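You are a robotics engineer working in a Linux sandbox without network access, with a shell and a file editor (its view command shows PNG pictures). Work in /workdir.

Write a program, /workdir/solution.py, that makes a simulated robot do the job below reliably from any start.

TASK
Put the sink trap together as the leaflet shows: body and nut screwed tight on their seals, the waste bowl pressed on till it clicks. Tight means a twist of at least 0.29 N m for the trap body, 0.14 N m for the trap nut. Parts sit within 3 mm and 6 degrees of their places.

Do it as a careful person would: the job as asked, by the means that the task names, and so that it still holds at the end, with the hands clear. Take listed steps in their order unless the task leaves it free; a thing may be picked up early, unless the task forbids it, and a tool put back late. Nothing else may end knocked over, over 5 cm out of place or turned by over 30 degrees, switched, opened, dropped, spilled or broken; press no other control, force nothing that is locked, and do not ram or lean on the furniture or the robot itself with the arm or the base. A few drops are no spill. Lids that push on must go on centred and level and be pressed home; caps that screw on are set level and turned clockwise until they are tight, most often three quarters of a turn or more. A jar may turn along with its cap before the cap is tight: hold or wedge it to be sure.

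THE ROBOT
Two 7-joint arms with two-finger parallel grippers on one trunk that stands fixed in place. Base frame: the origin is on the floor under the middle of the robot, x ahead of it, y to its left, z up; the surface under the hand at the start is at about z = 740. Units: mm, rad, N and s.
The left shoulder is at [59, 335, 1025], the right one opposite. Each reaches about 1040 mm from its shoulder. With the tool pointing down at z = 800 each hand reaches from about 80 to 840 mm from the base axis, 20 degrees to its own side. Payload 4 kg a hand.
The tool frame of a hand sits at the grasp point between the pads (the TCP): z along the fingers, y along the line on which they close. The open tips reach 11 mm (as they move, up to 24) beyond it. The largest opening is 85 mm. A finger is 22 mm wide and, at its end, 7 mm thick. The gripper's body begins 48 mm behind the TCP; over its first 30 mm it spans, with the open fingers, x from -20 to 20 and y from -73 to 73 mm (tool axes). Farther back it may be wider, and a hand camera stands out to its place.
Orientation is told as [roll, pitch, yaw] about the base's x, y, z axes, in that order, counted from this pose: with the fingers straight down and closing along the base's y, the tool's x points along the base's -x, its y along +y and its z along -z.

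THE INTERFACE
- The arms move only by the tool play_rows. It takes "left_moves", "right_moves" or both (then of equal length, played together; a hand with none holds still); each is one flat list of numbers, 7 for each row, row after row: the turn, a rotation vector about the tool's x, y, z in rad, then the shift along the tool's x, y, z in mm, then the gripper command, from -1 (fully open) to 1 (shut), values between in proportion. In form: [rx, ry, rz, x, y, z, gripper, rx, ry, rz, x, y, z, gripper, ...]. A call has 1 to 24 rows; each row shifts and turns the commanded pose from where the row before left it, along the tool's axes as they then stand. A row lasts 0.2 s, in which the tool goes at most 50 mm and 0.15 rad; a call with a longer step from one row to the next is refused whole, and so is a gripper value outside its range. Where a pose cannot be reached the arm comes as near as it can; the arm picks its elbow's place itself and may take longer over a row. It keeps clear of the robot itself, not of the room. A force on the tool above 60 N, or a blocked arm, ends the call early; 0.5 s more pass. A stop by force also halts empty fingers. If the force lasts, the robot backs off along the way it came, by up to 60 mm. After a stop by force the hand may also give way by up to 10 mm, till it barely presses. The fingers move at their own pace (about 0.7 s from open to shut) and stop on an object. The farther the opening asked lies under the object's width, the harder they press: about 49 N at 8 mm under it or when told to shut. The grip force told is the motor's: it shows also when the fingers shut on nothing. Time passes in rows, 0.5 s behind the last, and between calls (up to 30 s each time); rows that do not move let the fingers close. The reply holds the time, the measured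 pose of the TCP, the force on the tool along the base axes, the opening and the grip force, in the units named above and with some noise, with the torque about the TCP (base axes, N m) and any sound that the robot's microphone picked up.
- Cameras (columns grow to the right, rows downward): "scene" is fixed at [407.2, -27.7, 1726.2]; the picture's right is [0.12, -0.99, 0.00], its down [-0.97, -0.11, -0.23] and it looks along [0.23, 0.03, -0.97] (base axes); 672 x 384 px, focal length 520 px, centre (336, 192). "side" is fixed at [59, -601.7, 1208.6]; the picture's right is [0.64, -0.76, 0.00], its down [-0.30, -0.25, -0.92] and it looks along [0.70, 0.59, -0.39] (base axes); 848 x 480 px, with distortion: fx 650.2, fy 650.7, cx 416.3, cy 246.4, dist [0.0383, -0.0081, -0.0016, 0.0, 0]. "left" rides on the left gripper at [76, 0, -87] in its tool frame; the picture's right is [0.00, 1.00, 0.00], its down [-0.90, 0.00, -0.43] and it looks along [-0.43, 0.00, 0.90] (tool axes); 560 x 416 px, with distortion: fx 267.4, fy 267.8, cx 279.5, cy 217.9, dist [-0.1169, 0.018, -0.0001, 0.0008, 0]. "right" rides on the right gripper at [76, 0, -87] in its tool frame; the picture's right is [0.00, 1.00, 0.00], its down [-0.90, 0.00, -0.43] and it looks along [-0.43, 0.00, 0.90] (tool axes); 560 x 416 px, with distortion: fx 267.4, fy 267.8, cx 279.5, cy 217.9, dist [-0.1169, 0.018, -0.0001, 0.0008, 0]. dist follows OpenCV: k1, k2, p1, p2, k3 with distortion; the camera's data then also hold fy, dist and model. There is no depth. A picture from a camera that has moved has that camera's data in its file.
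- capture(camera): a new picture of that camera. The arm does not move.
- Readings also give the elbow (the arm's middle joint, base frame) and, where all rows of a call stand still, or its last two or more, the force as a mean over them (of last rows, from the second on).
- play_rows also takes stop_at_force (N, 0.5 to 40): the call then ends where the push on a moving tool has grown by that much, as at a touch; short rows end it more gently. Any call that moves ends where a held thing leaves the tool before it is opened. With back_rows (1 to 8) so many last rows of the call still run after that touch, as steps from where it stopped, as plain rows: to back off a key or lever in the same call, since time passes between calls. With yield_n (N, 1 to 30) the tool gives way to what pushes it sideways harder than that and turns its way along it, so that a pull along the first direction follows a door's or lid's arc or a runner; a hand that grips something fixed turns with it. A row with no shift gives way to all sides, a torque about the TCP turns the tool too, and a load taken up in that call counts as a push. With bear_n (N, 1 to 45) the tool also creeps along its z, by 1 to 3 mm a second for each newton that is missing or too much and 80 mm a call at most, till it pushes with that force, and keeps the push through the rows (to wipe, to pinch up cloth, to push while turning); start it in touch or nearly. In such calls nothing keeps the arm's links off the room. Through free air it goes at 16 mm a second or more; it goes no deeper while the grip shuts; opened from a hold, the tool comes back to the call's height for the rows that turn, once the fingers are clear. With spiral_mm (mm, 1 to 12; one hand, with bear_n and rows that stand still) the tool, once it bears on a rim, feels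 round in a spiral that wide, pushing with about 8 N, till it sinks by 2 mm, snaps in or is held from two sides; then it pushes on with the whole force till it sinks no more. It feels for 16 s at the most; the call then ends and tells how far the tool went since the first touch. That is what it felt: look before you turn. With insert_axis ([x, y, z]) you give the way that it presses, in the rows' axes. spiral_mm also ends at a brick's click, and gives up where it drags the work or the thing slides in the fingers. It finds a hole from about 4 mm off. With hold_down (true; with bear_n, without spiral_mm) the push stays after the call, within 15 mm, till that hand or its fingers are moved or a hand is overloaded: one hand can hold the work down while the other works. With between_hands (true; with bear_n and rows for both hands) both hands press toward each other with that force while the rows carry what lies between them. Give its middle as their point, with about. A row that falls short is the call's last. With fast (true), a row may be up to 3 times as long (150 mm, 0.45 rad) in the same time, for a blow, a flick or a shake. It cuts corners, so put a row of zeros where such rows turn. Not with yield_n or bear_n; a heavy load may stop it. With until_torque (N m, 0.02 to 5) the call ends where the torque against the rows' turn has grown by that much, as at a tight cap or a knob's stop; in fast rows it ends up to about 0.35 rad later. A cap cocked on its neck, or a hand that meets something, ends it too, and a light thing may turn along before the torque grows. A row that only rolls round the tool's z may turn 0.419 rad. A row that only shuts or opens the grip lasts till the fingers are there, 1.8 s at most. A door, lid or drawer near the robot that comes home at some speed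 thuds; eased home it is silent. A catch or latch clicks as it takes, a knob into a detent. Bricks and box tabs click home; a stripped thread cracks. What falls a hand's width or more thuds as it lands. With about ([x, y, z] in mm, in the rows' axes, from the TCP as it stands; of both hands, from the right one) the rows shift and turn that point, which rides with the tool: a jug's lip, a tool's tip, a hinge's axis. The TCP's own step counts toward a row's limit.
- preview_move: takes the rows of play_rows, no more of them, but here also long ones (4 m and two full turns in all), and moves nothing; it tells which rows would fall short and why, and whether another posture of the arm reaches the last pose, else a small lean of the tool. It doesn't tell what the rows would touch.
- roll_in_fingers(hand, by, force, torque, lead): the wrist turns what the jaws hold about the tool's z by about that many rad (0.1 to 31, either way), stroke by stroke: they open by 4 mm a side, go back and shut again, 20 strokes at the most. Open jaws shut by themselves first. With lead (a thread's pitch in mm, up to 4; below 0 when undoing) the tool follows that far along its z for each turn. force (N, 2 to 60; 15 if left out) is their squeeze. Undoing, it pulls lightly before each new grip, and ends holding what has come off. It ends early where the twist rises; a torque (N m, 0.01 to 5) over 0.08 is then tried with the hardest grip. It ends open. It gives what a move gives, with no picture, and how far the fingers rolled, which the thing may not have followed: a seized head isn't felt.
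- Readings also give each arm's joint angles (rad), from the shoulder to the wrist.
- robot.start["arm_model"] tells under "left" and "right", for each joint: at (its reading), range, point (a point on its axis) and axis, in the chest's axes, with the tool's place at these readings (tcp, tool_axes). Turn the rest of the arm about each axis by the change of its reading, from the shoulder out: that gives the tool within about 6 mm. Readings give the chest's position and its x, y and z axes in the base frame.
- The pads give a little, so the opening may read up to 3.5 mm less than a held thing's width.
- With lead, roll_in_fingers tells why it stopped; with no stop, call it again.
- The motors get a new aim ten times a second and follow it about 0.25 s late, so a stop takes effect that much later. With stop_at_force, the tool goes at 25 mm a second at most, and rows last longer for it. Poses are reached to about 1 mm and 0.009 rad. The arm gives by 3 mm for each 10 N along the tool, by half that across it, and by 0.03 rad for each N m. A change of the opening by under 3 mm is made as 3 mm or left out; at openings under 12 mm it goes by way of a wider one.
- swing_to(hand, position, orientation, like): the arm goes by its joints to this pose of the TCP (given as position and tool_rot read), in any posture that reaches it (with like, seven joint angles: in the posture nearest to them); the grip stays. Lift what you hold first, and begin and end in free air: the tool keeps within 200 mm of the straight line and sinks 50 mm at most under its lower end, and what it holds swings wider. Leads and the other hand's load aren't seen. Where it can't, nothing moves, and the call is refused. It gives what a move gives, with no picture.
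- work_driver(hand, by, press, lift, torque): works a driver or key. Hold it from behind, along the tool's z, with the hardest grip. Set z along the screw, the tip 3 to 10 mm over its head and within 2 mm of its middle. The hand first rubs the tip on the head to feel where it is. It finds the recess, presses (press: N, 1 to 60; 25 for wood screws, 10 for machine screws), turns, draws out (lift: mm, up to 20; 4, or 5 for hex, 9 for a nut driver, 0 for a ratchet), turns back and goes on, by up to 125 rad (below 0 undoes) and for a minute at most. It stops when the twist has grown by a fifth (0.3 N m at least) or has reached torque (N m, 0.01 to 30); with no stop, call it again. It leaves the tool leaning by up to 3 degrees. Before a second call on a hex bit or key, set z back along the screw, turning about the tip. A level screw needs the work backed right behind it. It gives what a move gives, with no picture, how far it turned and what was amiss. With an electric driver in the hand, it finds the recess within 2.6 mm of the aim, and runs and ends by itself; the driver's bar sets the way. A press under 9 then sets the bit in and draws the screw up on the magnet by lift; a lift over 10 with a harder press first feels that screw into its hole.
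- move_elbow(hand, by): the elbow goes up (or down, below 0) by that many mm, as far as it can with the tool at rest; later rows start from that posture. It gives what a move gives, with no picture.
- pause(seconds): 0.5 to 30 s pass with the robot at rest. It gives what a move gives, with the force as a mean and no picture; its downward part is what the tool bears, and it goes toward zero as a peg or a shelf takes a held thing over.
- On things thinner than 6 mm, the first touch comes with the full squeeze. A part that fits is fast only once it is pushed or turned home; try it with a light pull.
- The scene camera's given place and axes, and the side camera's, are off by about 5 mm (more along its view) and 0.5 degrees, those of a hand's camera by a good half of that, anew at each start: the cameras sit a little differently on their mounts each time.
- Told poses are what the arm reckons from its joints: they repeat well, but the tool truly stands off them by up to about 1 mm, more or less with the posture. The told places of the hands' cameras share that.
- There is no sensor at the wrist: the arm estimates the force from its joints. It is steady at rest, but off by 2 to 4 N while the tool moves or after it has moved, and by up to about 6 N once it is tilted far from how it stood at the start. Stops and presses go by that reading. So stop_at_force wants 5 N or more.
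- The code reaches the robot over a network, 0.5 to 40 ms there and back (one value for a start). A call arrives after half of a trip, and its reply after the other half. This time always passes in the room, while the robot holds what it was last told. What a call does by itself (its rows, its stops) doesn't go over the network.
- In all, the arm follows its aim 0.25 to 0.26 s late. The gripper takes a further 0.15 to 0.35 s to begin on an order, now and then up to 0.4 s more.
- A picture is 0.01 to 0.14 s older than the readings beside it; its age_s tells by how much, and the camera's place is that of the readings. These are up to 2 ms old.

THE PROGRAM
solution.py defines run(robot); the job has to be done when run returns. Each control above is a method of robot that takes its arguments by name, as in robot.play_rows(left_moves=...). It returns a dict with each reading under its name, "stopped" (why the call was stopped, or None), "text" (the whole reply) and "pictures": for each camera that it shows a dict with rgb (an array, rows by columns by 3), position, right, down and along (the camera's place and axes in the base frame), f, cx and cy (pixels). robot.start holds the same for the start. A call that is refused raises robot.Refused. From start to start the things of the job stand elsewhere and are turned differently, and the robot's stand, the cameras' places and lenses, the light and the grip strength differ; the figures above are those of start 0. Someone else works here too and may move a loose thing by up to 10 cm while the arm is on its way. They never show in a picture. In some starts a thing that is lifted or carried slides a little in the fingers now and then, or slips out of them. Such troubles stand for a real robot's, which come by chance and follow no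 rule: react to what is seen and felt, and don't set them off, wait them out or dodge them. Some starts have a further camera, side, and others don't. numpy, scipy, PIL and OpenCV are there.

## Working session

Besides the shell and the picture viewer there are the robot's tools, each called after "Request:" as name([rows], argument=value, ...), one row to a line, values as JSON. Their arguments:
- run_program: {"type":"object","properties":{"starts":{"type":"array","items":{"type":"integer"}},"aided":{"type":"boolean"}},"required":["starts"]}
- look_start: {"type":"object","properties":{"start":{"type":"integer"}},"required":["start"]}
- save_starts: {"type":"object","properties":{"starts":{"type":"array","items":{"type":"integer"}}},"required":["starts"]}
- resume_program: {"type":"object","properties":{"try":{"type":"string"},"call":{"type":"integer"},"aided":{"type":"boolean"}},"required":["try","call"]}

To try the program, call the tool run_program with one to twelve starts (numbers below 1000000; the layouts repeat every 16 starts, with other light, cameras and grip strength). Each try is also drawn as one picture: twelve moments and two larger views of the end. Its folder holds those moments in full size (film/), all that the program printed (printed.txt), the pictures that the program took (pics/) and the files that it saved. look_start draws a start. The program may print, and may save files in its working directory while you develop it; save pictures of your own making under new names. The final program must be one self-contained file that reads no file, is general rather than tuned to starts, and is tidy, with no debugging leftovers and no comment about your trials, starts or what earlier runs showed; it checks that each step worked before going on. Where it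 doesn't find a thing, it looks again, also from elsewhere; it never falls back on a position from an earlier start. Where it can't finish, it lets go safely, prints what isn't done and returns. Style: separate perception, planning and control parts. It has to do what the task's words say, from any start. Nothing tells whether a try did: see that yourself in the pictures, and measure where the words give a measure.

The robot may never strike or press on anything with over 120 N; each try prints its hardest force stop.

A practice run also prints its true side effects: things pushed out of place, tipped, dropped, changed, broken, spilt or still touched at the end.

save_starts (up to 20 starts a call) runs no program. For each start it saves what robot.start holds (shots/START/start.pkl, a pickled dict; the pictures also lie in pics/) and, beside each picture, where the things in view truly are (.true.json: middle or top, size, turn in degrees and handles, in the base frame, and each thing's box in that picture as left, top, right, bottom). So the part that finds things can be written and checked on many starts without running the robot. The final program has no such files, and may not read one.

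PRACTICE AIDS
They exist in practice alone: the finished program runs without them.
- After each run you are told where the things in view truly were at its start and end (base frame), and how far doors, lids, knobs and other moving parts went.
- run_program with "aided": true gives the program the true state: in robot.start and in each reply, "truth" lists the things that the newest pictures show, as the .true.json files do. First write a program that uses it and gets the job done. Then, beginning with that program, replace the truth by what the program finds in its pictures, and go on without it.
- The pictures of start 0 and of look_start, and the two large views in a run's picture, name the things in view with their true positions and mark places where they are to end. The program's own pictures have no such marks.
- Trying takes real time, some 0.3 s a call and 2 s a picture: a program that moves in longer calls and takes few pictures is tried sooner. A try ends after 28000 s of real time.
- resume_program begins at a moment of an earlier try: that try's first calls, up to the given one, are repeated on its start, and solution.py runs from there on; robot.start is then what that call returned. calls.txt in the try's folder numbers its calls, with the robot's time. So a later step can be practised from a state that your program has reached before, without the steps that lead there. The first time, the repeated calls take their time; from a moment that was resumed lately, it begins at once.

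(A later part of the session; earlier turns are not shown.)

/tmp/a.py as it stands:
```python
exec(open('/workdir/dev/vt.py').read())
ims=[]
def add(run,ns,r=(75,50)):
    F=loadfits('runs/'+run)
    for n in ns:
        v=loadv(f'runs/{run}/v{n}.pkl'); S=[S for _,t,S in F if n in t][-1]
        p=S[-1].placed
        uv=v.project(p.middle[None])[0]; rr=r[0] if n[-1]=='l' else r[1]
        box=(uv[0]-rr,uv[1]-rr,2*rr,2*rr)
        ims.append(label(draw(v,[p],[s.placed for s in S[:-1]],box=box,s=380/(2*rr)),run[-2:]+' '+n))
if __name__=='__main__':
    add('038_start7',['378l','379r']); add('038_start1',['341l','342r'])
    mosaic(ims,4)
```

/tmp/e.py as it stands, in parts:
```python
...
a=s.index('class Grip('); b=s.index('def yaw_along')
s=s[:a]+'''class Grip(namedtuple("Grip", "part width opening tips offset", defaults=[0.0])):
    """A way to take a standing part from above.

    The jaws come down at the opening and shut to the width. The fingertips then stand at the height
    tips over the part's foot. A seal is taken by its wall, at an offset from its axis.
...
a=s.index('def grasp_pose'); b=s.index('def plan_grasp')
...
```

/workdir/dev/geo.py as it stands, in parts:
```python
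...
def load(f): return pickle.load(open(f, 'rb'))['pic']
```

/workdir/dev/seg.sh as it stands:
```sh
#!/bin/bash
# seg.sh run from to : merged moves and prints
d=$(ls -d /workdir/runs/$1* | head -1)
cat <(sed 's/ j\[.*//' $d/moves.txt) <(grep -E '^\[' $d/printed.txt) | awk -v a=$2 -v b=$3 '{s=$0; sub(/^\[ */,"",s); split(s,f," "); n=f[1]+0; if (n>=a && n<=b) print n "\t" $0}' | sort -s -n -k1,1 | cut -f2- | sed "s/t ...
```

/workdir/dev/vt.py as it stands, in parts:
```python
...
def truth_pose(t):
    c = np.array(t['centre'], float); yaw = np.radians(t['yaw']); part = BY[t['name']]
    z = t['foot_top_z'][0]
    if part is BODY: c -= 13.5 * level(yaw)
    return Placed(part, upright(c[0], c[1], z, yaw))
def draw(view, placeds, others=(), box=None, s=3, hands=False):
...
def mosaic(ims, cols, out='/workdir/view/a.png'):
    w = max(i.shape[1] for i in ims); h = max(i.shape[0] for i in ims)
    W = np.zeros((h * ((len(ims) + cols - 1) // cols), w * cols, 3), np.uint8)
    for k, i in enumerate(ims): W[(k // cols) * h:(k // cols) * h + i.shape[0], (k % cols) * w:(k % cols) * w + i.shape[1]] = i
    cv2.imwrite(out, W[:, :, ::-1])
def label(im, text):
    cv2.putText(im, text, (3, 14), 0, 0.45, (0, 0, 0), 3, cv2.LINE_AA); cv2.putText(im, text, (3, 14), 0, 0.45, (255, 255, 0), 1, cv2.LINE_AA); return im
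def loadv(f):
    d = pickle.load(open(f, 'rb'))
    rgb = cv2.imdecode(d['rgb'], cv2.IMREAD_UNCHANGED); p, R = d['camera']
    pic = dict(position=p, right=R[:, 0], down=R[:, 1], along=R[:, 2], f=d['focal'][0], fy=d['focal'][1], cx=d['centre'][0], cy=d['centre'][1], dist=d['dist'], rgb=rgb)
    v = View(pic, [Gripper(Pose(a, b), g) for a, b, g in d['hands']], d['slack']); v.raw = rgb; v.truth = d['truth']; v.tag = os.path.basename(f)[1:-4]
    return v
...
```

```bash
cd /workdir; dev/seg.sh 038_start3 338 349 170 | sed -E 's/stopped in//'; grep -E "^\[(490|491|492|493|494)" runs/038_start3/moves.txt | cut -c1-330; grep -E "^\[(237|239|240|241)" runs/038_start11/moves.txt | cut -c1-330; dev/seg.sh 038_start3 97 110 170 | grep -E "near|search";  dev/seg.sh 038_start2 497 515 170| grep -E "near|search"
```

```text
[338  494.4]   and_rider 337l,338r 0.6s: trap 0.63 [420.1  -0.1 740.1] tilt0.0 sp-89 err[ 0.1 -0.1  0.1] tt0 || seal 0.78 [420.1   0.3 909. ] tilt1.0 err[ 0.1  0.3 -1.2] 
[339  496.2] play l n1  [420.4, 15.0, 959.3] [0.023, 0.004, 0.004] F[-0.7, 0.1, -2.9] T-0.07 g34.0  
[340  497.6] play l n4  [419.4, -0.1, 941.9] [0.003, 0.002, -0.005] F[-0.9, 0.9, -0.5] T0.0 g34.0  
[341  498.3] play l n1  [420.5, -0.4, 943.5] [0.002, 0.0, -0.005] F[-0.1, 1.4, -0.9] T-0.03 g34.0  
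[342  499.0] play l n1  [419.5, 0.3, 942.3] [-0.005, 0.004, 0.004] F[0.4, -0.4, -1.2] T0.0 g34.0  
[343  499.7] play l n1  [420.2, -0.2, 943.2] [-0.007, 0.003, 0.003] F[-0.3, 0.6, -1.0] T0.02 g34.0  
[344  505.0] play l n24 {saf: 24.0} [420.5, -1.1, 890.1] [-0.002, -0.007, -0.006] F[-1.7, 0.5, 9.1] T0.05 g34.0  
[345  508.6] play l n15 {'bear_n': 24.0} [420.7, -2.1, 883.6] [0.005, -0.01, -0.005] F[-3.8, 4.4, 24.5] T0.07 g35.4  
[346  509.5] play l n2  [420.7, -1.8, 883.8] [0.003, -0.009, -0.005] F[-1.8, 2.7, 14.9] T-0.02 g34.3  
[347  510.4] play l n2  [420.8, -1.7, 884.0] [0.002, -0.007, -0.005] F[0.3, 1.4, 4.1] T-0.02 g34.0  
[348  511.3] play l n2  [419.6, -1.3, 887.4] [0.002, -0.006, -0.005] F[-0.8, 0.4, -2.1] T-0.06 g34.0  
[348  511.3] TROUBLE the left hand does not come free
[349  513.0] play l n6  [420.1, -1.9, 959.6] [0.002, -0.006, -0.005] F[-1.0, 1.1, -2.8] T0.03 g34.0  
[490  800.8] paus r n0 {'seconds': 0.5} [418.9, -2.1, 975.9] [-0.003, -0.009, -0.002] F[-1.2, 2.2, 0.9] T-0.1 g77.5   j[0.295, 0.588, -0.754, 1.449, 0.421, 1.265, 2.049]
[491  803.9] play r n20  [558.7, 145.8, 974.5] [0.0, -0.005, 0.0] F[0.3, 0.5, 1.6] T-0.03 g77.5  right hand out of reach, approached as far as the arm can: row 8 (row 8: joint 4 at its end (1 is at the shoulder); short by 18.0 mm and 0.0 rad) j[0.759, 1.213, -0.581, 0.019, 0.581, 1.908, 2.37]
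[492  808.9] play r n3  [556.4, 144.8, 989.4] [0.004, -0.018, 0.0] F[1.0, 1.2, 0.3] T-0.1 g77.5   j[0.764, 1.189, -0.433, 0.021, 0.44, 1.92, 2.372]
[493  809.9] paus r n0 {'seconds': 0.5} [556.9, 144.3, 989.4] [0.007, -0.014, -0.002] F[0.6, 1.3, 0.8] T-0.1 g77.5   j[0.761, 1.189, -0.436, 0.019, 0.438, 1.92, 2.374]
[494  810.7] play r n13  [556.9, 144.3, 989.3] [0.007, -0.014, -0.002] F[0.6, 1.3, 0.9] T-0.09 g77.5  right hand out of reach, approached as far as the arm can: row 1 (row 1: joint 4 at its end (1 is at the shoulder); short by 10.0 mm and 0.0 rad) j[0.761, 1.189, -0.436, 0.019, 0.438, 1.92, 2.374]
[237  356.1] swin l n0  [479.7, 249.8, 999.6] [0.002, 0.0, 0.002] F[0.0, -0.3, -0.4] T0.1 g58.4   j[-0.37, 0.445, -0.82, 1.597, 0.34, 1.25, 2.63]
[239  358.0] play r n2  [419.5, -115.2, 830.9] [-0.007, 1.419, -1.578] F[3.6, -2.0, -0.9] T0.51 g85.3   j[-0.846, 1.459, -0.84, 2.007, -0.702, 0.644, 2.669]
[240  360.9] play l n15  [718.3, 157.7, 998.9] [-0.009, -0.005, 0.0] F[-0.4, -1.0, -0.4] T0.21 g58.4  left hand out of reach, approached as far as the arm can: row 9 (row 9: joint 4 at its end (1 is at the shoulder); short by 19.0 mm and 0.0 rad) j[0.25, 1.178, -0.595, 0.019, 0.585, 1.941, 2.878]
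[241  361.8] play l n3  [717.5, 158.0, 1004.3] [-0.003, -0.014, 0.0] F[0.2, -0.4, -1.1] T0.08 g58.4  left hand out of reach, approached as far as the arm can: row 2 (row 2: joint 4 at its end (1 is at the shoulder); short by 5.0 mm and 0.0 rad) j[0.237, 1.15, -0.597, 0.073, 0.581, 1.916, 2.859]
[102  143.8]   find_near 102l 0.4s: body 0.72 [679.1 321.3 744.1] tilt0.0 sp-90 err[ 0.2 -0.2  0.1] tt0
[106  148.3]   find_near 106l 0.5s: body 0.11 [682.  329.  744.6] tilt0.0 sp-88 err[32.4 -1.5  0.6] tt0
[110  151.8]   find_near 110l 0.4s: body 0.29 [660.2 336.6 742.4] tilt0.0 sp-168 err[-3.  16.7 -1.6] tt0
[110  151.8]   search 110l 2.2s: body 0.72 [649.9 330.5 743.9] tilt0.0 sp-91 err[-0.4  0.  -0.1] tt0 || body 0.19 [819.3  80.2 743.6] tilt0.0 sp98 err[ 167.3 -223.5   -0.
[501  793.0]   find_near 501r 0.1s: bowl 0.57 [ 696.8 -287.6  744.5] tilt0.0 err[-0.2 -0.6  0.4] tt0
[505  798.7]   find_near 505r 0.1s: bowl 0.00 [ 701.4 -295.5  745.3] tilt0.0 err[ 42.4 -41.5   1.2] tt0
[509  802.3]   find_near 509r 0.1s: bowl 0.00 [ 709.3 -301.9  743.9] tilt0.0 err[ 50.3 -47.9  -0.2] tt0
[509  802.3]   search 509r 0.3s: bowl 0.56 [ 658.9 -255.1  744.3] tilt0.0 err[-0.1 -1.1  0.2] tt0 || bowl 0.25 [ 658.  -240.2  744.3] tilt0.0 err[-1.  13.8  0.2] tt0
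[511  804.0]   find_near 511r 0.1s: bowl 0.59 [ 658.9 -254.9  744.3] tilt0.0 err[-0.1 -0.9  0.2] tt0
[515  809.4]   find_near 515r 0.0s: bowl 0.48 [ 658.5 -254.9  744.6] tilt0.0 err[-0.5 -0.9  0.5] tt0
```

```bash
cd /workdir; python3 - <<'E'
import json,glob,numpy as np
for s in range(16):
    T={}
    for f in glob.glob(f'shots/{s}/pics/*.true.json')+glob.glob(f'shots/{s}/*.true.json'):
        j=json.load(open(f)); j=j if isinstance(j,list) else j.get('things',j)
        for t in j: T[t['name']]=t
    d=lambda n,sg: round(np.hypot(T[n]['centre'][0]-59,T[n]['centre'][1]-335*sg)) if n in T else None
    c=T['trap cup']['centre']
    print(s,'pipe',d('dip pipe',1),'body',d('trap body',1),'strainer',d('waste strainer',-1),'bowl',d('waste bowl',-1),'cup',c[:2],d('trap cup',np.sign(c[1]) or -1),'leaflet',T.get('leaflet',{}).get('centre'),T.get('leaflet',{}).get('size'))
E
grep -h "search" runs/038_start3/printed.txt | head -12 | cut -c1-200;  for s in 0 1 2 4 6 7 8 9 10 11 12; do grep -h "search" runs/038_start$s/printed.txt | head -9 | grep stopper | cut -c25-200; done
```

```text
0 pipe 672 body 645 strainer 649 bowl 634 cup [624.0, -96.0] 613 leaflet None None
1 pipe 651 body 605 strainer 576 bowl 570 cup [539.0, -64.0] 551 leaflet [835.0, -124.0, 873.0] [420.0, 193.0, 265.0]
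2 pipe 646 body 640 strainer 641 bowl 640 cup [598.0, -34.0] 617 leaflet None None
3 pipe 640 body 621 strainer 657 bowl 634 cup [625.0, 40.0] 638 leaflet [889.0, -25.0, 873.0] [420.0, 193.0, 265.0]
4 pipe 672 body 633 strainer 647 bowl 630 cup [622.0, 25.0] 643 leaflet None None
5 pipe 664 body 631 strainer 642 bowl 628 cup [596.0, -35.0] 615 leaflet None None
6 pipe 706 body 651 strainer 629 bowl 645 cup [566.0, -140.0] 543 leaflet [911.0, -158.0, 873.0] [420.0, 193.0, 265.0]
7 pipe 663 body 657 strainer 643 bowl 627 cup [543.0, 25.0] 575 leaflet None None
8 pipe 631 body 633 strainer 635 bowl 629 cup [632.0, -28.0] 650 leaflet None None
9 pipe 592 body 561 strainer 617 bowl 580 cup [587.0, 72.0] 590 leaflet [848.0, 158.0, 873.0] [420.0, 193.0, 265.0]
10 pipe 661 body 649 strainer 637 bowl 635 cup [583.0, 48.0] 597 leaflet None None
11 pipe 711 body 693 strainer 699 bowl 692 cup [652.0, 49.0] 658 leaflet None None
12 pipe 635 body 638 strainer 647 bowl 615 cup [613.0, 18.0] 638 leaflet [892.0, 92.0, 873.0] [420.0, 193.0, 265.0]
13 pipe 647 body 616 strainer 643 bowl 627 cup [571.0, 38.0] 592 leaflet None None
14 pipe 678 body 687 strainer 724 bowl 712 cup [617.0, 65.0] 620 leaflet None None
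15 pipe 638 body 624 strainer 584 bowl 593 cup [616.0, -132.0] 593 leaflet None None
[  9    8.6]   search 007l,009r 1.3s: seal 0.86 [588.  227.6 752.5] tilt0.0 err[1.  0.6 0.9] tt0
[  9    8.6]   search 007l,009r 1.5s: seal 0.86 [588.3 323.6 752. ] tilt0.0 err[ 1.3  0.6 -0.2] tt0
[  9    8.6]   search 007l,009r 2.4s: nut 0.79 [ 587.4 -129.7  740. ] tilt0.0 err[ 0.4 -2.7 -4.1] tt0 || nut 0.44 [ 683.4 -127.9  742.4] tilt0.0 err[96.4 -0.9 -1.7] tt0
[  9    8.6]   search 007l,009r 7.9s: body 0.77 [680.2 321.5 744. ] tilt0.0 sp-90 err[ 1.2 -0.  -0. ] tt0 || body 0.38 [ 856.2 -148.6  743.9] tilt0.0 sp0 err[ 190.7 -456.5   -0.1] tt0
[  9    8.6]   search 007l,009r 3.6s: cup 0.60 [623.8  36.9 738. ] tilt0.0 err[-1.2 -3.1 -2. ] tt0 || cup 0.37 [ 837.7 -152.4  739.9] tilt0.0 err[ 212.7 -192.4   -0.1] tt0
[  9    8.6]   search 007l,009r 1.6s: bowl 0.54 [ 681.3 -224.   743.4] tilt0.0 err[-1.7 -3.  -0.7] tt0 || bowl 0.26 [ 689.6 -240.   744.3] tilt0.0 err[  6.6 -19.    0.2] tt0
[  9    8.6]   search 007l,009r 2.4s: pipe 0.70 [688.7 213.4 743.3] tilt0.0 err[ 1.7  0.4 -0.8] tt0 || pipe 0.39 [825.  -80.  744.1] tilt0.0 err[ 138. -293.    0.] tt0
[  9    8.6]   search 007l,009r 2.5s: strainer 0.79 [ 683.3 -131.   741.3] tilt0.0 err[ 0.3 -2.  -2.2] tt0 || strainer 0.51 [711.2 343.1 743.3] tilt0.0 err[ 28.2 472.1  -0.2] tt0
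[  9    8.6]   search 007l,009r 1.2s: stopper 0.64 [697.  288.3 744. ] tilt0.0 err[110.  511.3  -0.1] tt0 || stopper 0.64 [ 585.2 -226.3  743.7] tilt0.0 err[-1.8 -3.3 -0.4] tt0
[110  151.8]   search 110l 2.2s: body 0.72 [649.9 330.5 743.9] tilt0.0 sp-91 err[-0.4  0.  -0.1] tt0 || body 0.19 [819.3  80.2 743.6] tilt0.0 sp98 err[ 167.3 -223.5   -0.4] tt0
7l,009r 2.2s: stopper 0.68 [ 595.  -332.5  743. ] tilt0.0 err[-2.  -0.5 -1.1] tt0 || stopper 0.43 [734.7 241.1 744.2] tilt0.0 err[137.7 573.1   0.1] tt0
7l,009r 1.5s: stopper 0.67 [ 530.6 -374.2  743. ] tilt0.0 err[-1.4 -2.2 -1.1] tt0 || stopper 0.37 [521.9  46.  743.7] tilt0.0 err[-10.1 418.   -0.4] tt0
7l,009r 3.3s: stopper 0.65 [ 600.  -304.1  744.4] tilt0.0 err[-2.  -3.1  0.3] tt0 || stopper 0.42 [ 860.6 -150.4  744.3] tilt0.0 err[258.6 150.6   0.2] tt0
7l,009r 1.1s: stopper 0.66 [ 589.7 -268.3  743.6] tilt0.0 err[ 0.7 -1.3 -0.5] tt0 || stopper 0.60 [718.  283.3 743.9] tilt0.0 err[129.  550.3  -0.2] tt0
7l,009r 3.1s: stopper 0.63 [ 610.7 -403.3  743.4] tilt0.0 err[ 3.7  8.7 -0.7] tt0 || stopper 0.54 [722.5 180.  743.5] tilt0.0 err[115.5 592.   -0.6] tt0
7l,009r 1.5s: stopper 0.66 [ 587.1 -278.4  743.2] tilt0.0 err[ 0.1 -5.4 -0.9] tt0 || stopper 0.37 [ 853.5 -164.8  744.2] tilt0.0 err[266.5 108.2   0.1] tt0
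7l,009r 2.4s: stopper 0.67 [ 585.1 -298.2  742.1] tilt0.0 err[-4.9 -1.2 -2. ] tt0 || stopper 0.44 [ 831.6 -146.9  744.1] tilt0.0 err[241.6 150.1  -0. ] tt0
7l,009r 1.1s: stopper 0.63 [ 527.6 -195.8  745.1] tilt0.0 err[-1.4  1.2  1. ] tt0 || stopper 0.41 [523.8 230.1 743.9] tilt0.0 err[ -5.2 427.1  -0.2] tt0
7l,009r 3.2s: stopper 0.70 [ 599.4 -305.9  743.6] tilt0.0 err[ 2.4 -1.9 -0.5] tt0 || stopper 0.33 [567.  159.1 744.6] tilt0.0 err[-30.  463.1   0.5] tt0
7l,009r 2.3s: stopper 0.68 [ 648.9 -270.8  742.8] tilt0.0 err[-2.1  0.2 -1.3] tt0 || stopper 0.36 [610.7 140.6 743.6] tilt0.0 err[-40.3 411.6  -0.5] tt0
7l,009r 1.7s: stopper 0.66 [ 579.2 -282.9  743.6] tilt0.0 err[ 0.2 -1.9 -0.5] tt0 || stopper 0.33 [535.  173.  743.9] tilt0.0 err[-44.  454.   -0.2] tt0
```

```bash
cd /workdir; for s in 0 1 2 3 4 6 7 8 9 10 11 12; do echo -n "$s: "; grep "calibrate" runs/038_start$s/printed.txt | sed 's/.*calibrate//' | tr '\n' ';'; echo; done; cat > /tmp/b.py <<'E'
exec(open('/workdir/dev/vt.py').read())
ims=[]
for run,tags in (('8',['036r','038r','041r','043r']),('7',['052r','054r','057r','060r'])):
    fs=sorted(glob.glob(f'runs/038_start{run}/v0[2-6]??.pkl')); print([os.path.basename(f)[1:-4] for f in fs])
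E
python3 /tmp/b.py
```

```text
0:  [1.93, 0.87, -1.74] [-0.1, 0.01, -0.01] 0.74; [-1.64, 1.27, 0.81] [0.05, 0.13, -0.09] 0.76;
1:  [0.07, -0.35, -1.79] [-0.19, 0.03, 0.11] 0.69; [-0.83, 2.55, -4.16] [0.08, 0.06, -0.14] 0.71;
2:  [2.1, 0.43, 2.76] [-0.1, -0.04, 0.03] 0.71; [2.46, 0.5, 0.92] [0.02, 0.18, 0.0] 0.7;
3:  [0.55, -0.41, -1.64] [0.06, -0.06, -0.09] 0.65; [3.23, -0.24, -1.85] [-0.25, 0.11, 0.11] 0.69;
4:  [0.55, -0.63, 1.66] [0.0, 0.07, 0.1] 0.74; [-0.61, -1.1, 1.33] [0.07, -0.04, -0.0] 0.7;
6:  [-0.98, -2.19, -8.03] [-0.04, -0.16, -0.08] 0.65; [2.43, -1.29, -5.72] [-0.2, 0.02, 0.05] 0.68;
7:  [1.91, -1.06, 3.38] [-0.02, 0.04, -0.06] 0.64; [-0.46, -0.06, 0.79] [-0.01, -0.03, 0.05] 0.06; [1.76, 1.34, 1.43] [0.16, 0.09, -0.09] 0.69; [2.21, -1.28, 3.37] [-0.06, 0.01, 0.03] 0.65;
8:  [2.62, 2.94, -4.63] [-0.01, 0.23, -0.43] 0.26; [2.04, 4.82, -4.84] [-0.07, 0.19, -0.25] 0.28; [2.26, 3.45, -5.49] [-0.04, 0.2, -0.25] 0.26; [2.52, 3.15, -5.68] [-0.0, 0.2, -0.22] 0.28;
9:  [-1.99, 1.26, -3.97] [0.06, -0.01, -0.01] 0.68; [-0.01, -1.64, -1.28] [0.05, -0.01, -0.0] 0.03; [-1.86, 1.15, -3.96] [0.08, 0.0, 0.02] 0.68; [-3.16, 1.26, -3.13] [-0.2, 0.02, 0.19] 0.67;
10:  [1.35, -0.42, -3.32] [0.03, 0.13, 0.02] 0.73; [2.5, -2.97, -0.29] [0.1, 0.04, 0.0] 0.71;
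11:  [-0.52, 2.49, -0.14] [-0.15, -0.22, 0.15] 0.7; [0.27, 2.13, -2.66] [-0.08, 0.05, -0.03] 0.72;
12:  [-0.08, 0.6, -1.69] [-0.12, -0.03, 0.05] 0.74; [-0.94, -1.14, 2.61] [0.05, 0.09, 0.15] 0.67;
['020r', '033r', '035r', '037r', '040r', '043r', '049r', '052r', '054r', '056r', '059r', '062r', '068r']
['020l', '032l', '034l', '036l', '039l', '042l', '047r', '050r', '052r', '054r', '057r', '060r', '066r', '068r']
```

```bash
cd /workdir; cat > /tmp/b.py <<'E'
exec(open('/workdir/dev/vt.py').read())
ims=[]
for run,tags in (('8',['035r','037r','040r','043r']),('7',['052r','054r','057r','060r'])):
    for t in tags:
        v=loadv(f'runs/038_start{run}/v{t}.pkl'); p=truth_pose(v.truth['trap cup'])
        ims.append(label(draw(v,[p],box=(130,30,300,300),s=1.25),run+' '+t))
mosaic(ims,4)
E
python3 /tmp/b.py; dev/seg.sh 038_start7 43 61 150
```

```text
[ 43   63.3] play l n9  [419.8, -1.4, 829.7] [0.002, 0.0, -0.002] F[1.3, 0.2, 0.5] T0.08 g84.1  
[ 43   63.3]   calibrate [1.91, -1.06, 3.38] [-0.02, 0.04, -0.06] 0.64
[ 44   67.6] play l n18  [449.1, 249.9, 1000.9] [0.002, 0.0, 0.002] F[0.1, 0.7, -2.0] T-0.16 g84.1  
[ 45   69.7] swin l n0  [480.0, 249.6, 999.6] [0.0, 0.002, 0.0] F[-0.2, -1.4, -0.7] T0.04 g84.1  
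[ 46   73.1] play r n14  [419.5, -1.8, 890.2] [0.004, -0.002, -0.002] F[-0.4, 0.6, 0.0] T0.1 g85.3  
[ 47   73.1]   find_near 047r 0.1s: cup 0.74 [417.8  -3.2 740.2] tilt0.0 err[-1.2 -3.2  0.2] tt0
[ 48   73.9] play r n1  [419.5, -1.9, 890.2] [0.004, -0.002, -0.002] F[-0.4, 0.6, -0.1] T0.11 g85.3  
[ 49   74.6] play r n1  [418.0, -2.8, 890.4] [0.004, -0.004, -0.002] F[0.0, 0.9, -0.2] T0.07 g85.3  
[ 50   74.6]   find_near 050r 0.1s: cup 0.73 [417.6  -3.4 740.2] tilt0.0 err[-1.4 -3.4  0.2] tt0
[ 51   76.3] play r n5  [488.1, -3.5, 834.5] [-0.005, 0.002, 0.0] F[-0.3, 0.1, -0.3] T0.02 g85.3  
[ 53   77.7] play r n4  [417.1, -3.8, 831.2] [-0.003, -0.003, 0.0] F[0.8, 2.0, -1.3] T-0.1 g85.3  
[ 55   79.4] play r n5  [417.2, -2.7, 830.3] [-0.003, 0.0, -1.503] F[0.4, 1.8, -0.8] T-0.02 g85.3  
[ 56   80.1] play r n1  [417.6, -3.5, 829.7] [-0.003, 0.0, -1.497] F[0.5, 1.0, -0.5] T0.04 g85.3  
[ 58   81.9] play r n5  [418.2, -4.1, 830.0] [-0.005, 0.002, -3.0] F[0.0, 0.6, -0.7] T-0.06 g85.3  
[ 59   82.6] play r n1  [417.8, -4.0, 829.7] [-0.004, 0.0, -2.995] F[0.1, 0.6, -0.4] T0.05 g85.3  
[ 61   85.3] play r n9  [418.4, -3.4, 830.1] [0.0, -0.002, 0.003] F[0.6, 0.1, -0.9] T0.03 g85.3  
[ 61   85.3]   calibrate [-0.46, -0.06, 0.79] [-0.01, -0.03, 0.05] 0.06
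[ 61   85.3] TROUBLE the cup did not stay put while the camera was checked against it
```

View /workdir/view/a.png

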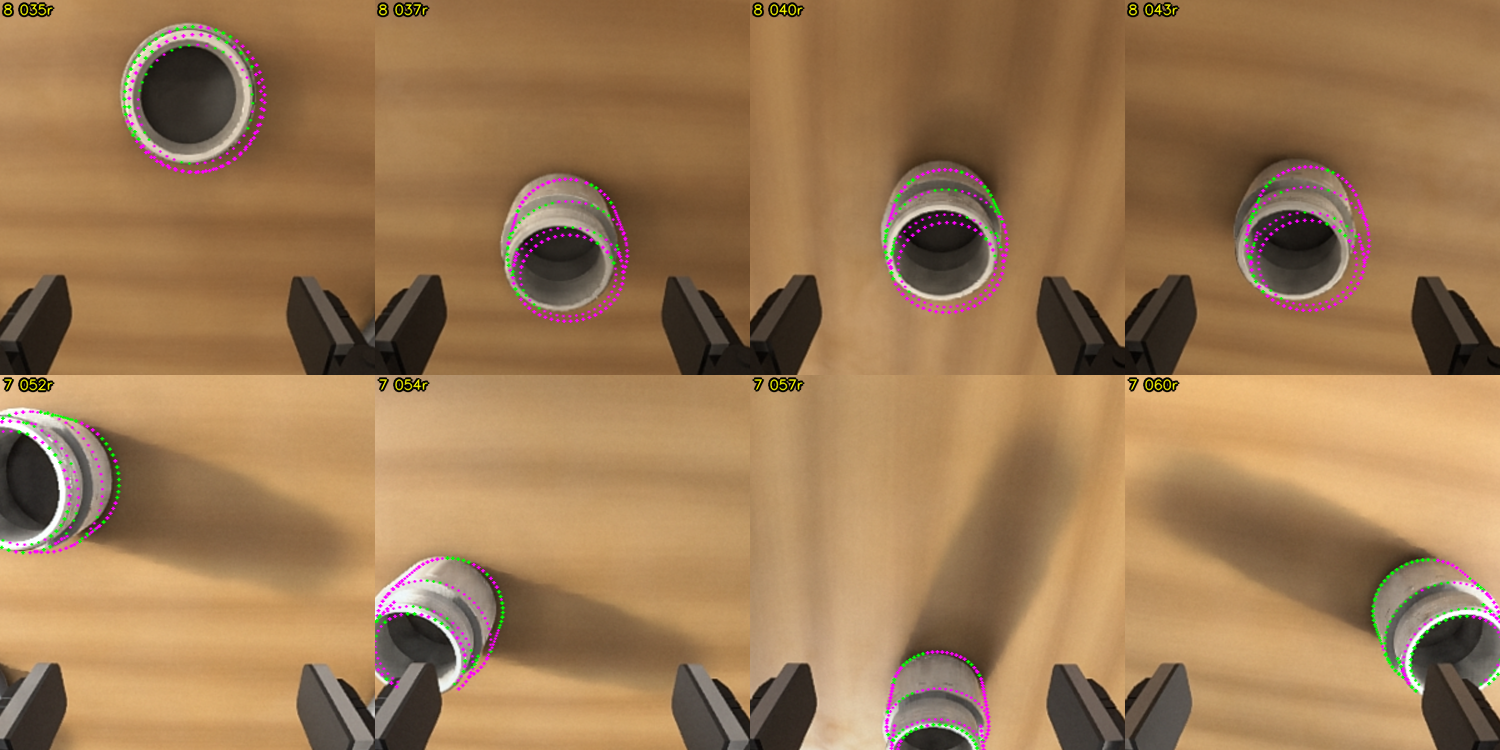

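```bash
cd /workdir; cat > /tmp/b.py <<'E'
exec(open('/tmp/a.py').read().replace("__name__=='__main__'","0"))
add('038_start2',['586r','599r','600l'],(32,60)); add('038_start2',['582r'],(32,32))
add('038_start0',['545r','546l'],(32,65)); add('038_start9',['617r','618l'],(32,65))
mosaic(ims,4)
E
python3 /tmp/b.py; dev/seg.sh 038_start0 532 546 170 | grep -v " n1 "; dev/seg.sh 038_start2 600 607 170 | grep -v " n1 "
```

```text
[532  843.2]   _and_load 531r,532l 1.1s: trap 0.60 [418.4   0.8 740. ] tilt0.0 sp-94 err[ 0.4  0.8 -0. ] tt0 || stopper 0.63 [417.9   1.4 944.3] tilt0.4 err[-0.2  1.4  0.
[540  852.0] play r n10 {saf: 7.0} [419.2, 1.4, 970.6] [-0.005, -0.005, -0.007] F[-0.8, -0.2, 1.6] T-0.04 g13.7 stopped in row 10 TOUCH
[541  854.2] play r n8 {'bear_n': 22.0} [418.9, 1.2, 966.3] [-0.002, -0.011, -0.007] F[-2.7, -2.2, 22.0] T0.07 g13.7  
[543  857.4] play r n4  [418.9, 0.3, 982.3] [-0.002, -0.004, -0.005] F[-1.3, -0.3, -0.1] T-0.18 g32.4  
[544  858.5] play r n3  [418.7, 1.1, 993.5] [-0.009, -0.012, -0.007] F[-1.2, -0.3, -0.3] T-0.24 g32.4  
[546  858.5]   and_rider 545r,546l 1.1s: trap 0.61 [417.9   0.5 739.8] tilt0.0 sp-93 err[-0.1  0.5 -0.2] tt0 || stopper 0.47 [417.9   0.3 931.2] tilt0.3 err[-1.1  0.2  5.
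[546  858.5] TROUBLE the waste stopper is not in its place
[600  916.2]   _and_load 599r,600l 1.1s: trap 0.57 [421.9  -1.7 739.9] tilt0.0 sp-88 err[-0.1 -0.7 -0.1] tt0 || stopper 0.67 [422.1  -1.9 944.1] tilt0.5 err[-0. -1. -0.] 
[601  919.8] play r n11 {saf: 7.0} [422.1, -0.8, 972.7] [0.005, -0.007, 0.0] F[-1.1, -0.9, 1.1] T0.33 g14.0 stopped in row 10 TOUCH
[602  922.0] play r n8 {'bear_n': 22.0} [421.8, 0.2, 966.3] [0.009, -0.014, 0.002] F[-0.6, -1.9, 20.9] T0.25 g13.5  
[604  925.1] play r n4  [421.0, -1.4, 981.7] [0.004, -0.007, 0.002] F[-0.3, 0.7, -0.6] T0.01 g32.5  
[605  926.2] play r n3  [422.0, 0.1, 994.6] [0.007, -0.012, 0.0] F[2.1, 0.3, 0.0] T0.03 g32.5  
[607  926.2]   and_rider 606r,607l 1.1s: trap 0.52 [421.9  -1.2 739.8] tilt0.0 sp-88 err[ 0.9 -0.2 -0.2] tt0 || stopper 0.51 [421.7  -0.7 928.1] tilt0.7 err[-0.3 -0.9  2.
[607  926.2] TROUBLE the waste stopper is not in its place
```

View /workdir/view/a.png

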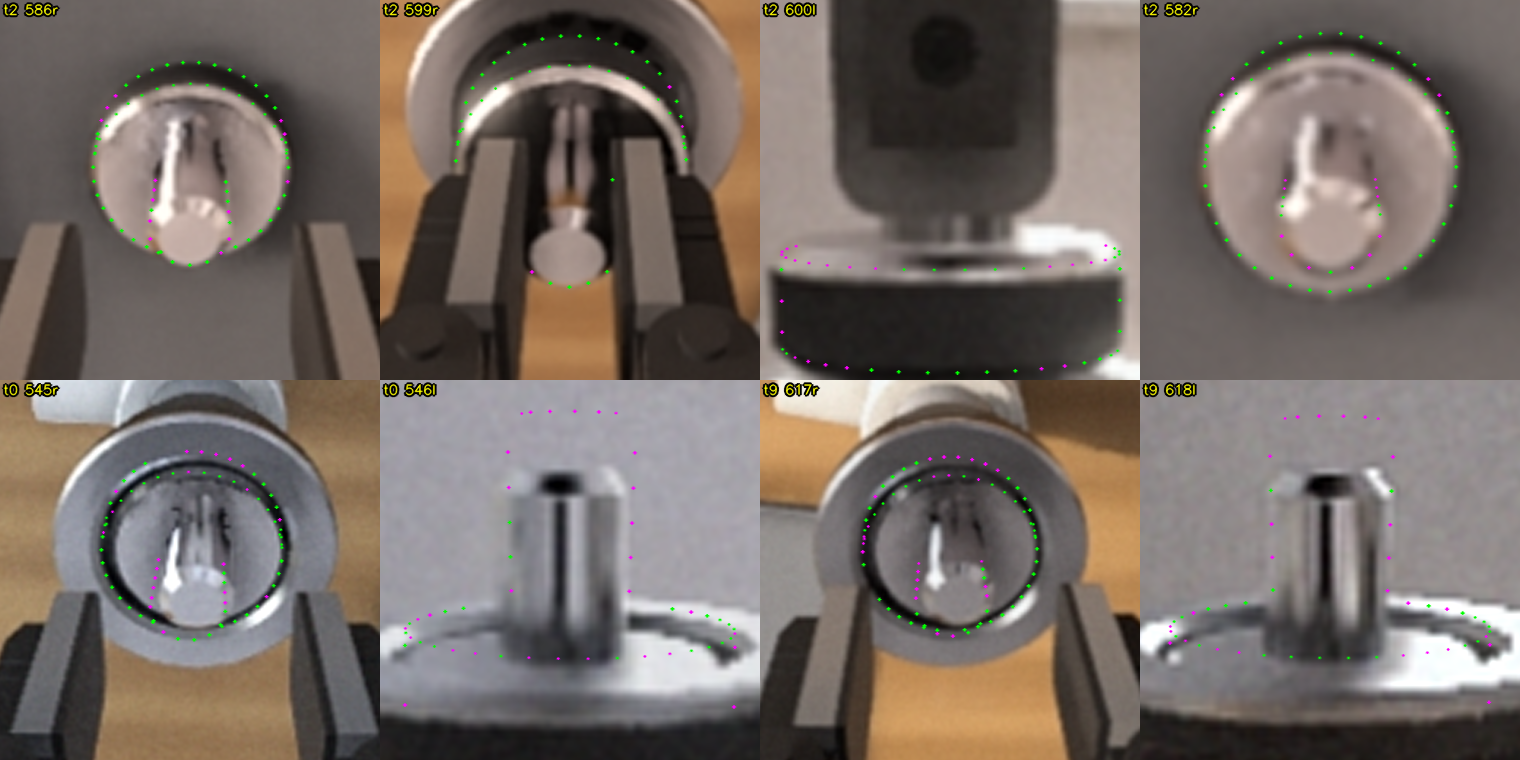

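```bash
cd /workdir; ls; wc -l src/* dev/*; cat dev/hook.py; cat dev/build.py; cat dev/seg.sh; cat dev/ed.py
```

```text
dev
pics
runs
shots
solution.py
src
start0
view
     14 src/00_head.py
    104 src/10_geometry.py
    232 src/20_models.py
    217 src/30_vision.py
    174 src/35_find.py
    192 src/40_control.py
    149 src/50_plan.py
    630 src/60_job.py
     84 dev/ba.py
    143 dev/base.py
     13 dev/build.py
     12 dev/cams.pkl
      8 dev/crop.py
     16 dev/e1.py
     28 dev/e10.py
     16 dev/e11.py
     13 dev/e12.py
     17 dev/e13.py
     14 dev/e14.py
     19 dev/e15.py
      9 dev/e16.py
     14 dev/e17.py
     12 dev/e18.py
      7 dev/e19.py
     40 dev/e2.py
     21 dev/e20.py
     10 dev/e21.py
     18 dev/e22.py
     28 dev/e23.py
     11 dev/e24.py
     28 dev/e3.py
     14 dev/e4.py
     18 dev/e5.py
     20 dev/e6.py
     25 dev/e7.py
     32 dev/e8.py
     15 dev/e9.py
      3 dev/ed.py
     24 dev/geo.py
     93 dev/hook.py
     22 dev/ik.py
      2 dev/last.sh
     13 dev/m1.py
     11 dev/m2.py
      8 dev/m3.py
      6 dev/m4.py
     12 dev/mos.py
      4 dev/seg.sh
      9 dev/showfit.py
      0 dev/src_v1
     11 dev/t1.py
     21 dev/t2.py
     20 dev/t3.py
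     13 dev/t4.py
     22 dev/t5.py
     14 dev/t6.py
     11 dev/t7.py
     62 dev/vt.py
     21 dev/x_ring.py
   2819 total


# ------------------------------------------------------------------ development only
import pickle, time, traceback
np.set_printoptions(suppress=True, linewidth=220, precision=1)
class DEV:
    truth = {}; n = 0; job = None; rig = None; fresh = set(); start_at = START_AT; stop_after = STOP_AFTER; pics = 0
def _t(): return f"[{DEV.n:3d} {DEV.rig.readings['t']:6.1f}]"
_call = Rig.call
def call(self, control, **kw):
    DEV.rig = self; DEV.n += 1
    reply = _call(self, control, **kw)
    for t in reply.get('truth') or []: DEV.truth[t['name']] = t
    extra = ' | '.join(l for l in reply.get('text', '').split('\n') if l and not l.startswith(('t:', 'left_', 'right_', 'chest', 'stopped', 'left joints', 'right joints', 'truth', 'picture')))
    if control != 'capture':
        h = kw.get('hand') or ('left' if 'left_moves' in kw else 'right')
        opts = {k: v for k, v in kw.items() if not k.endswith('moves') and k not in ('hand', 'position', 'orientation', 'like')}
        line = f"{_t()} {control[:4]} {h[0]} n{len(kw.get(h + '_moves', [])) // 7} {opts or ''} {reply[h + '_position']} {reply[h + '_tool_rot']} F{reply[h + '_wrist_force']} T{reply[h + '_wrist_torque'][2]} g{reply[h + '_finger_gap']} {(reply['stopped'] or '')[:110]} {extra[:160]}"
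        open('moves.txt', 'a').write(line + ' j' + str(reply[h + '_joint angles']) + '\n')
        if 'heard' in extra or (reply['stopped'] and 'as much as was asked' not in reply['stopped']): print('   !', line)
    return reply
Rig.call = call
_look = Arm.look
def look(self, slack=0.1):
    v = _look(self, slack); DEV.pics += 1; v.tag = f'{DEV.n:03d}{self.side[0]}'
    pickle.dump(dict(rgb=cv2.imencode('.png', np.clip(v.raw, 0, 255).astype(np.uint8))[1], camera=(v.camera.p, v.camera.R), hands=[(g.pose.p, g.pose.R, g.gap) for g in v.hands], slack=v.slack, focal=v.focal, centre=v.centre, dist=v.distortion, truth=dict(DEV.truth)), open(f'v{v.tag}.pkl', 'wb'))
    return v
Arm.look = look
_vinit = View.__init__
def vinit(self, picture, *a, **k): _vinit(self, picture, *a, **k); self.raw = picture['rgb']
View.__init__ = vinit
def _err(pl):
    name = pl.part.name if pl.part.name != 'trap' else 'trap cup'
    t = DEV.truth.get(name)
    if not t: return ''
    c = np.array(t['centre'], float); mid = pl.middle if pl.part.name != 'trap' else pl.pose.p + [0, 0, 27]
    if name == 'trap body': mid = pl.pose.to_world([13.5, 0, 37])
    return f"err{mid - c} tt{t['tilt']}"
def _show(s): return f"{s.placed.part.name.split()[-1]} {s.score:.2f} {s.placed.pose.p} tilt{np.degrees(s.placed.pose.tilt):.1f}" + (f" sp{np.degrees(heading_of(s.placed.pose.R[:, 0])):.0f}" if s.placed.part.has_spout else '') + ' ' + _err(s.placed)
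def _pl(p): return (p.part.name if p.part.name != 'trap' else [q.name for q in DEV.job.bench.fitted], p.pose.p, p.pose.R)
def _wrap(name):
    f = globals()[name]
    def g(views, *a, **k):
        t0 = time.time(); r = f(views, *a, **k)
        S = [r] if isinstance(r, Sighting) else list(r)
        if name == 'search': S = S[:2]
        tags = [getattr(v, 'tag', '?') for v in views]
        print(f"{_t()}   {name[-9:]} {','.join(tags)} {time.time() - t0:.1f}s: " + ' || '.join(_show(s) for s in S))
        pickle.dump((name, tags, [(_pl(s.placed), s.score) for s in S]), open('fits.pkl', 'ab'))
        return r
    globals()[name] = g
for _n in WRAPPED: _wrap(_n)
_cal = calibrate
def calibrate(views, cup):
    r = _cal(views, cup); print(_t(), '  calibrate', r[0][:3].round(2).tolist(), np.degrees(r[0][3:]).round(2).tolist(), round(r[1], 2)); return r
_jinit = Job.__init__
def jinit(self, robot):
    _jinit(self, robot); DEV.job = self; DEV.rig = self.rig
    for t in robot.start.get('truth') or []: DEV.truth[t['name']] = t
    if STATE:
        st = pickle.loads(STATE); by = {p.name: p for p in PARTS}
        self.bench.loose = {by[n]: Placed(by[n], Pose(*q)) for n, q in st['loose'].items()}; self.bench.fitted = tuple(by[n] for n in st['fitted']); self.bench.base = Pose(*st['base'])
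        for a, m in zip(self.rig.arms, st['mount']): a.mounting = m
        self.vice = {None: None, 'left': self.left, 'right': self.right}[st['vice']]; DEV.n = st['n']
        for k, v in st.get('extra', {}).items(): setattr(self, k, v)
Job.__init__ = jinit
_steps = Job.steps
def steps(self):
    out = []
    for s in _steps(self):
        def f(s=s):
            b = self.bench
            if not (STATE and not DEV.fresh): self.rig.call('pause', seconds=0.5)
            DEV.fresh.add(1)
            pickle.dump(dict(loose={p.name: (q.pose.p, q.pose.R) for p, q in b.loose.items()}, fitted=[p.name for p in b.fitted], base=(b.base.p, b.base.R), mount=[a.mounting for a in self.rig.arms], vice=self.vice and self.vice.side, n=DEV.n), open(f'state_{s.__name__}_{DEV.n}.pkl', 'wb'))
            print(f'{_t()} ===== {s.__name__}', flush=True)
            try: s()
            except Trouble as t: print(_t(), 'TROUBLE', t); raise
            if s.__name__ == DEV.stop_after: raise SystemExit
        f.__name__ = s.__name__; f.__doc__ = s.__doc__; out.append(f)
    names = [f.__name__ for f in out]
    return out[names.index(DEV.start_at):] if DEV.start_at else out
Job.steps = steps
_run = run
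def run(robot):
    t0 = time.time()
    try: _run(robot)
    except SystemExit: pass
    except Exception: traceback.print_exc(); print(traceback.format_exc())
    print('real', round(time.time() - t0), 'cpu', round(time.process_time()), 'pics', DEV.pics)
    for n in [p.name for p in PARTS]:
        t = DEV.truth.get(n)
        if t: print('  T', n, t['centre'], t['foot_top_z'], 'tilt', t['tilt'], end=';')
"""build.py [final] | [dev [state file] [stop=step]]"""
import sys, glob, os, re
src = ''.join(open(f).read() for f in sorted(glob.glob('/workdir/src/[0-9]*.py')))
args = sys.argv[1:]
if args and args[0] == 'dev':
    state = next((a for a in args if a.endswith('.pkl')), None); stop = next((a[5:] for a in args if a.startswith('stop=')), None)
    start = re.match(r'state_(.*)_\d+\.pkl', os.path.basename(state)).group(1) if state else None
    wrapped = [n for n in re.findall(r'^def (find_\w+|search)\(views', src, re.M)]
    src += f"\nSTART_AT = {start!r}; STOP_AFTER = {stop!r}; STATE = {open(state, 'rb').read() if state else None!r}; WRAPPED = {wrapped!r}\n" + open('/workdir/dev/hook.py').read()
    for a in args:
        if a.endswith('.py'): src += open(a).read()
open('/workdir/solution.py', 'w').write(src)
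compile(src, 'solution.py', 'exec')
#!/bin/bash
# seg.sh run from to : merged moves and prints
d=$(ls -d /workdir/runs/$1* | head -1)
cat <(sed 's/ j\[.*//' $d/moves.txt) <(grep -E '^\[' $d/printed.txt) | awk -v a=$2 -v b=$3 '{s=$0; sub(/^\[ */,"",s); split(s,f," "); n=f[1]+0; if (n>=a && n<=b) print n "\t" $0}' | sort -s -n -k1,1 | cut -f2- | sed "s/the commanded pose is now the measured one//; s/the force on the tool changed by as much as was asked.*/TOUCH/; s/'stop_at_force'/saf/; s/(left hand): //; s/(right hand): //" | cut -c1-${4:-230}
def sub(f, a, b, n=1):
    f = '/workdir/src/' + [x for x in __import__('os').listdir('/workdir/src') if x.startswith(str(f))][0] if isinstance(f, int) else f
    s = open(f).read(); assert s.count(a) >= 1, (f, a); assert n == 0 or s.count(a) == n, (s.count(a), a); open(f, 'w').write(s.replace(a, b))wc: dev/src_v1: Is a directory
```

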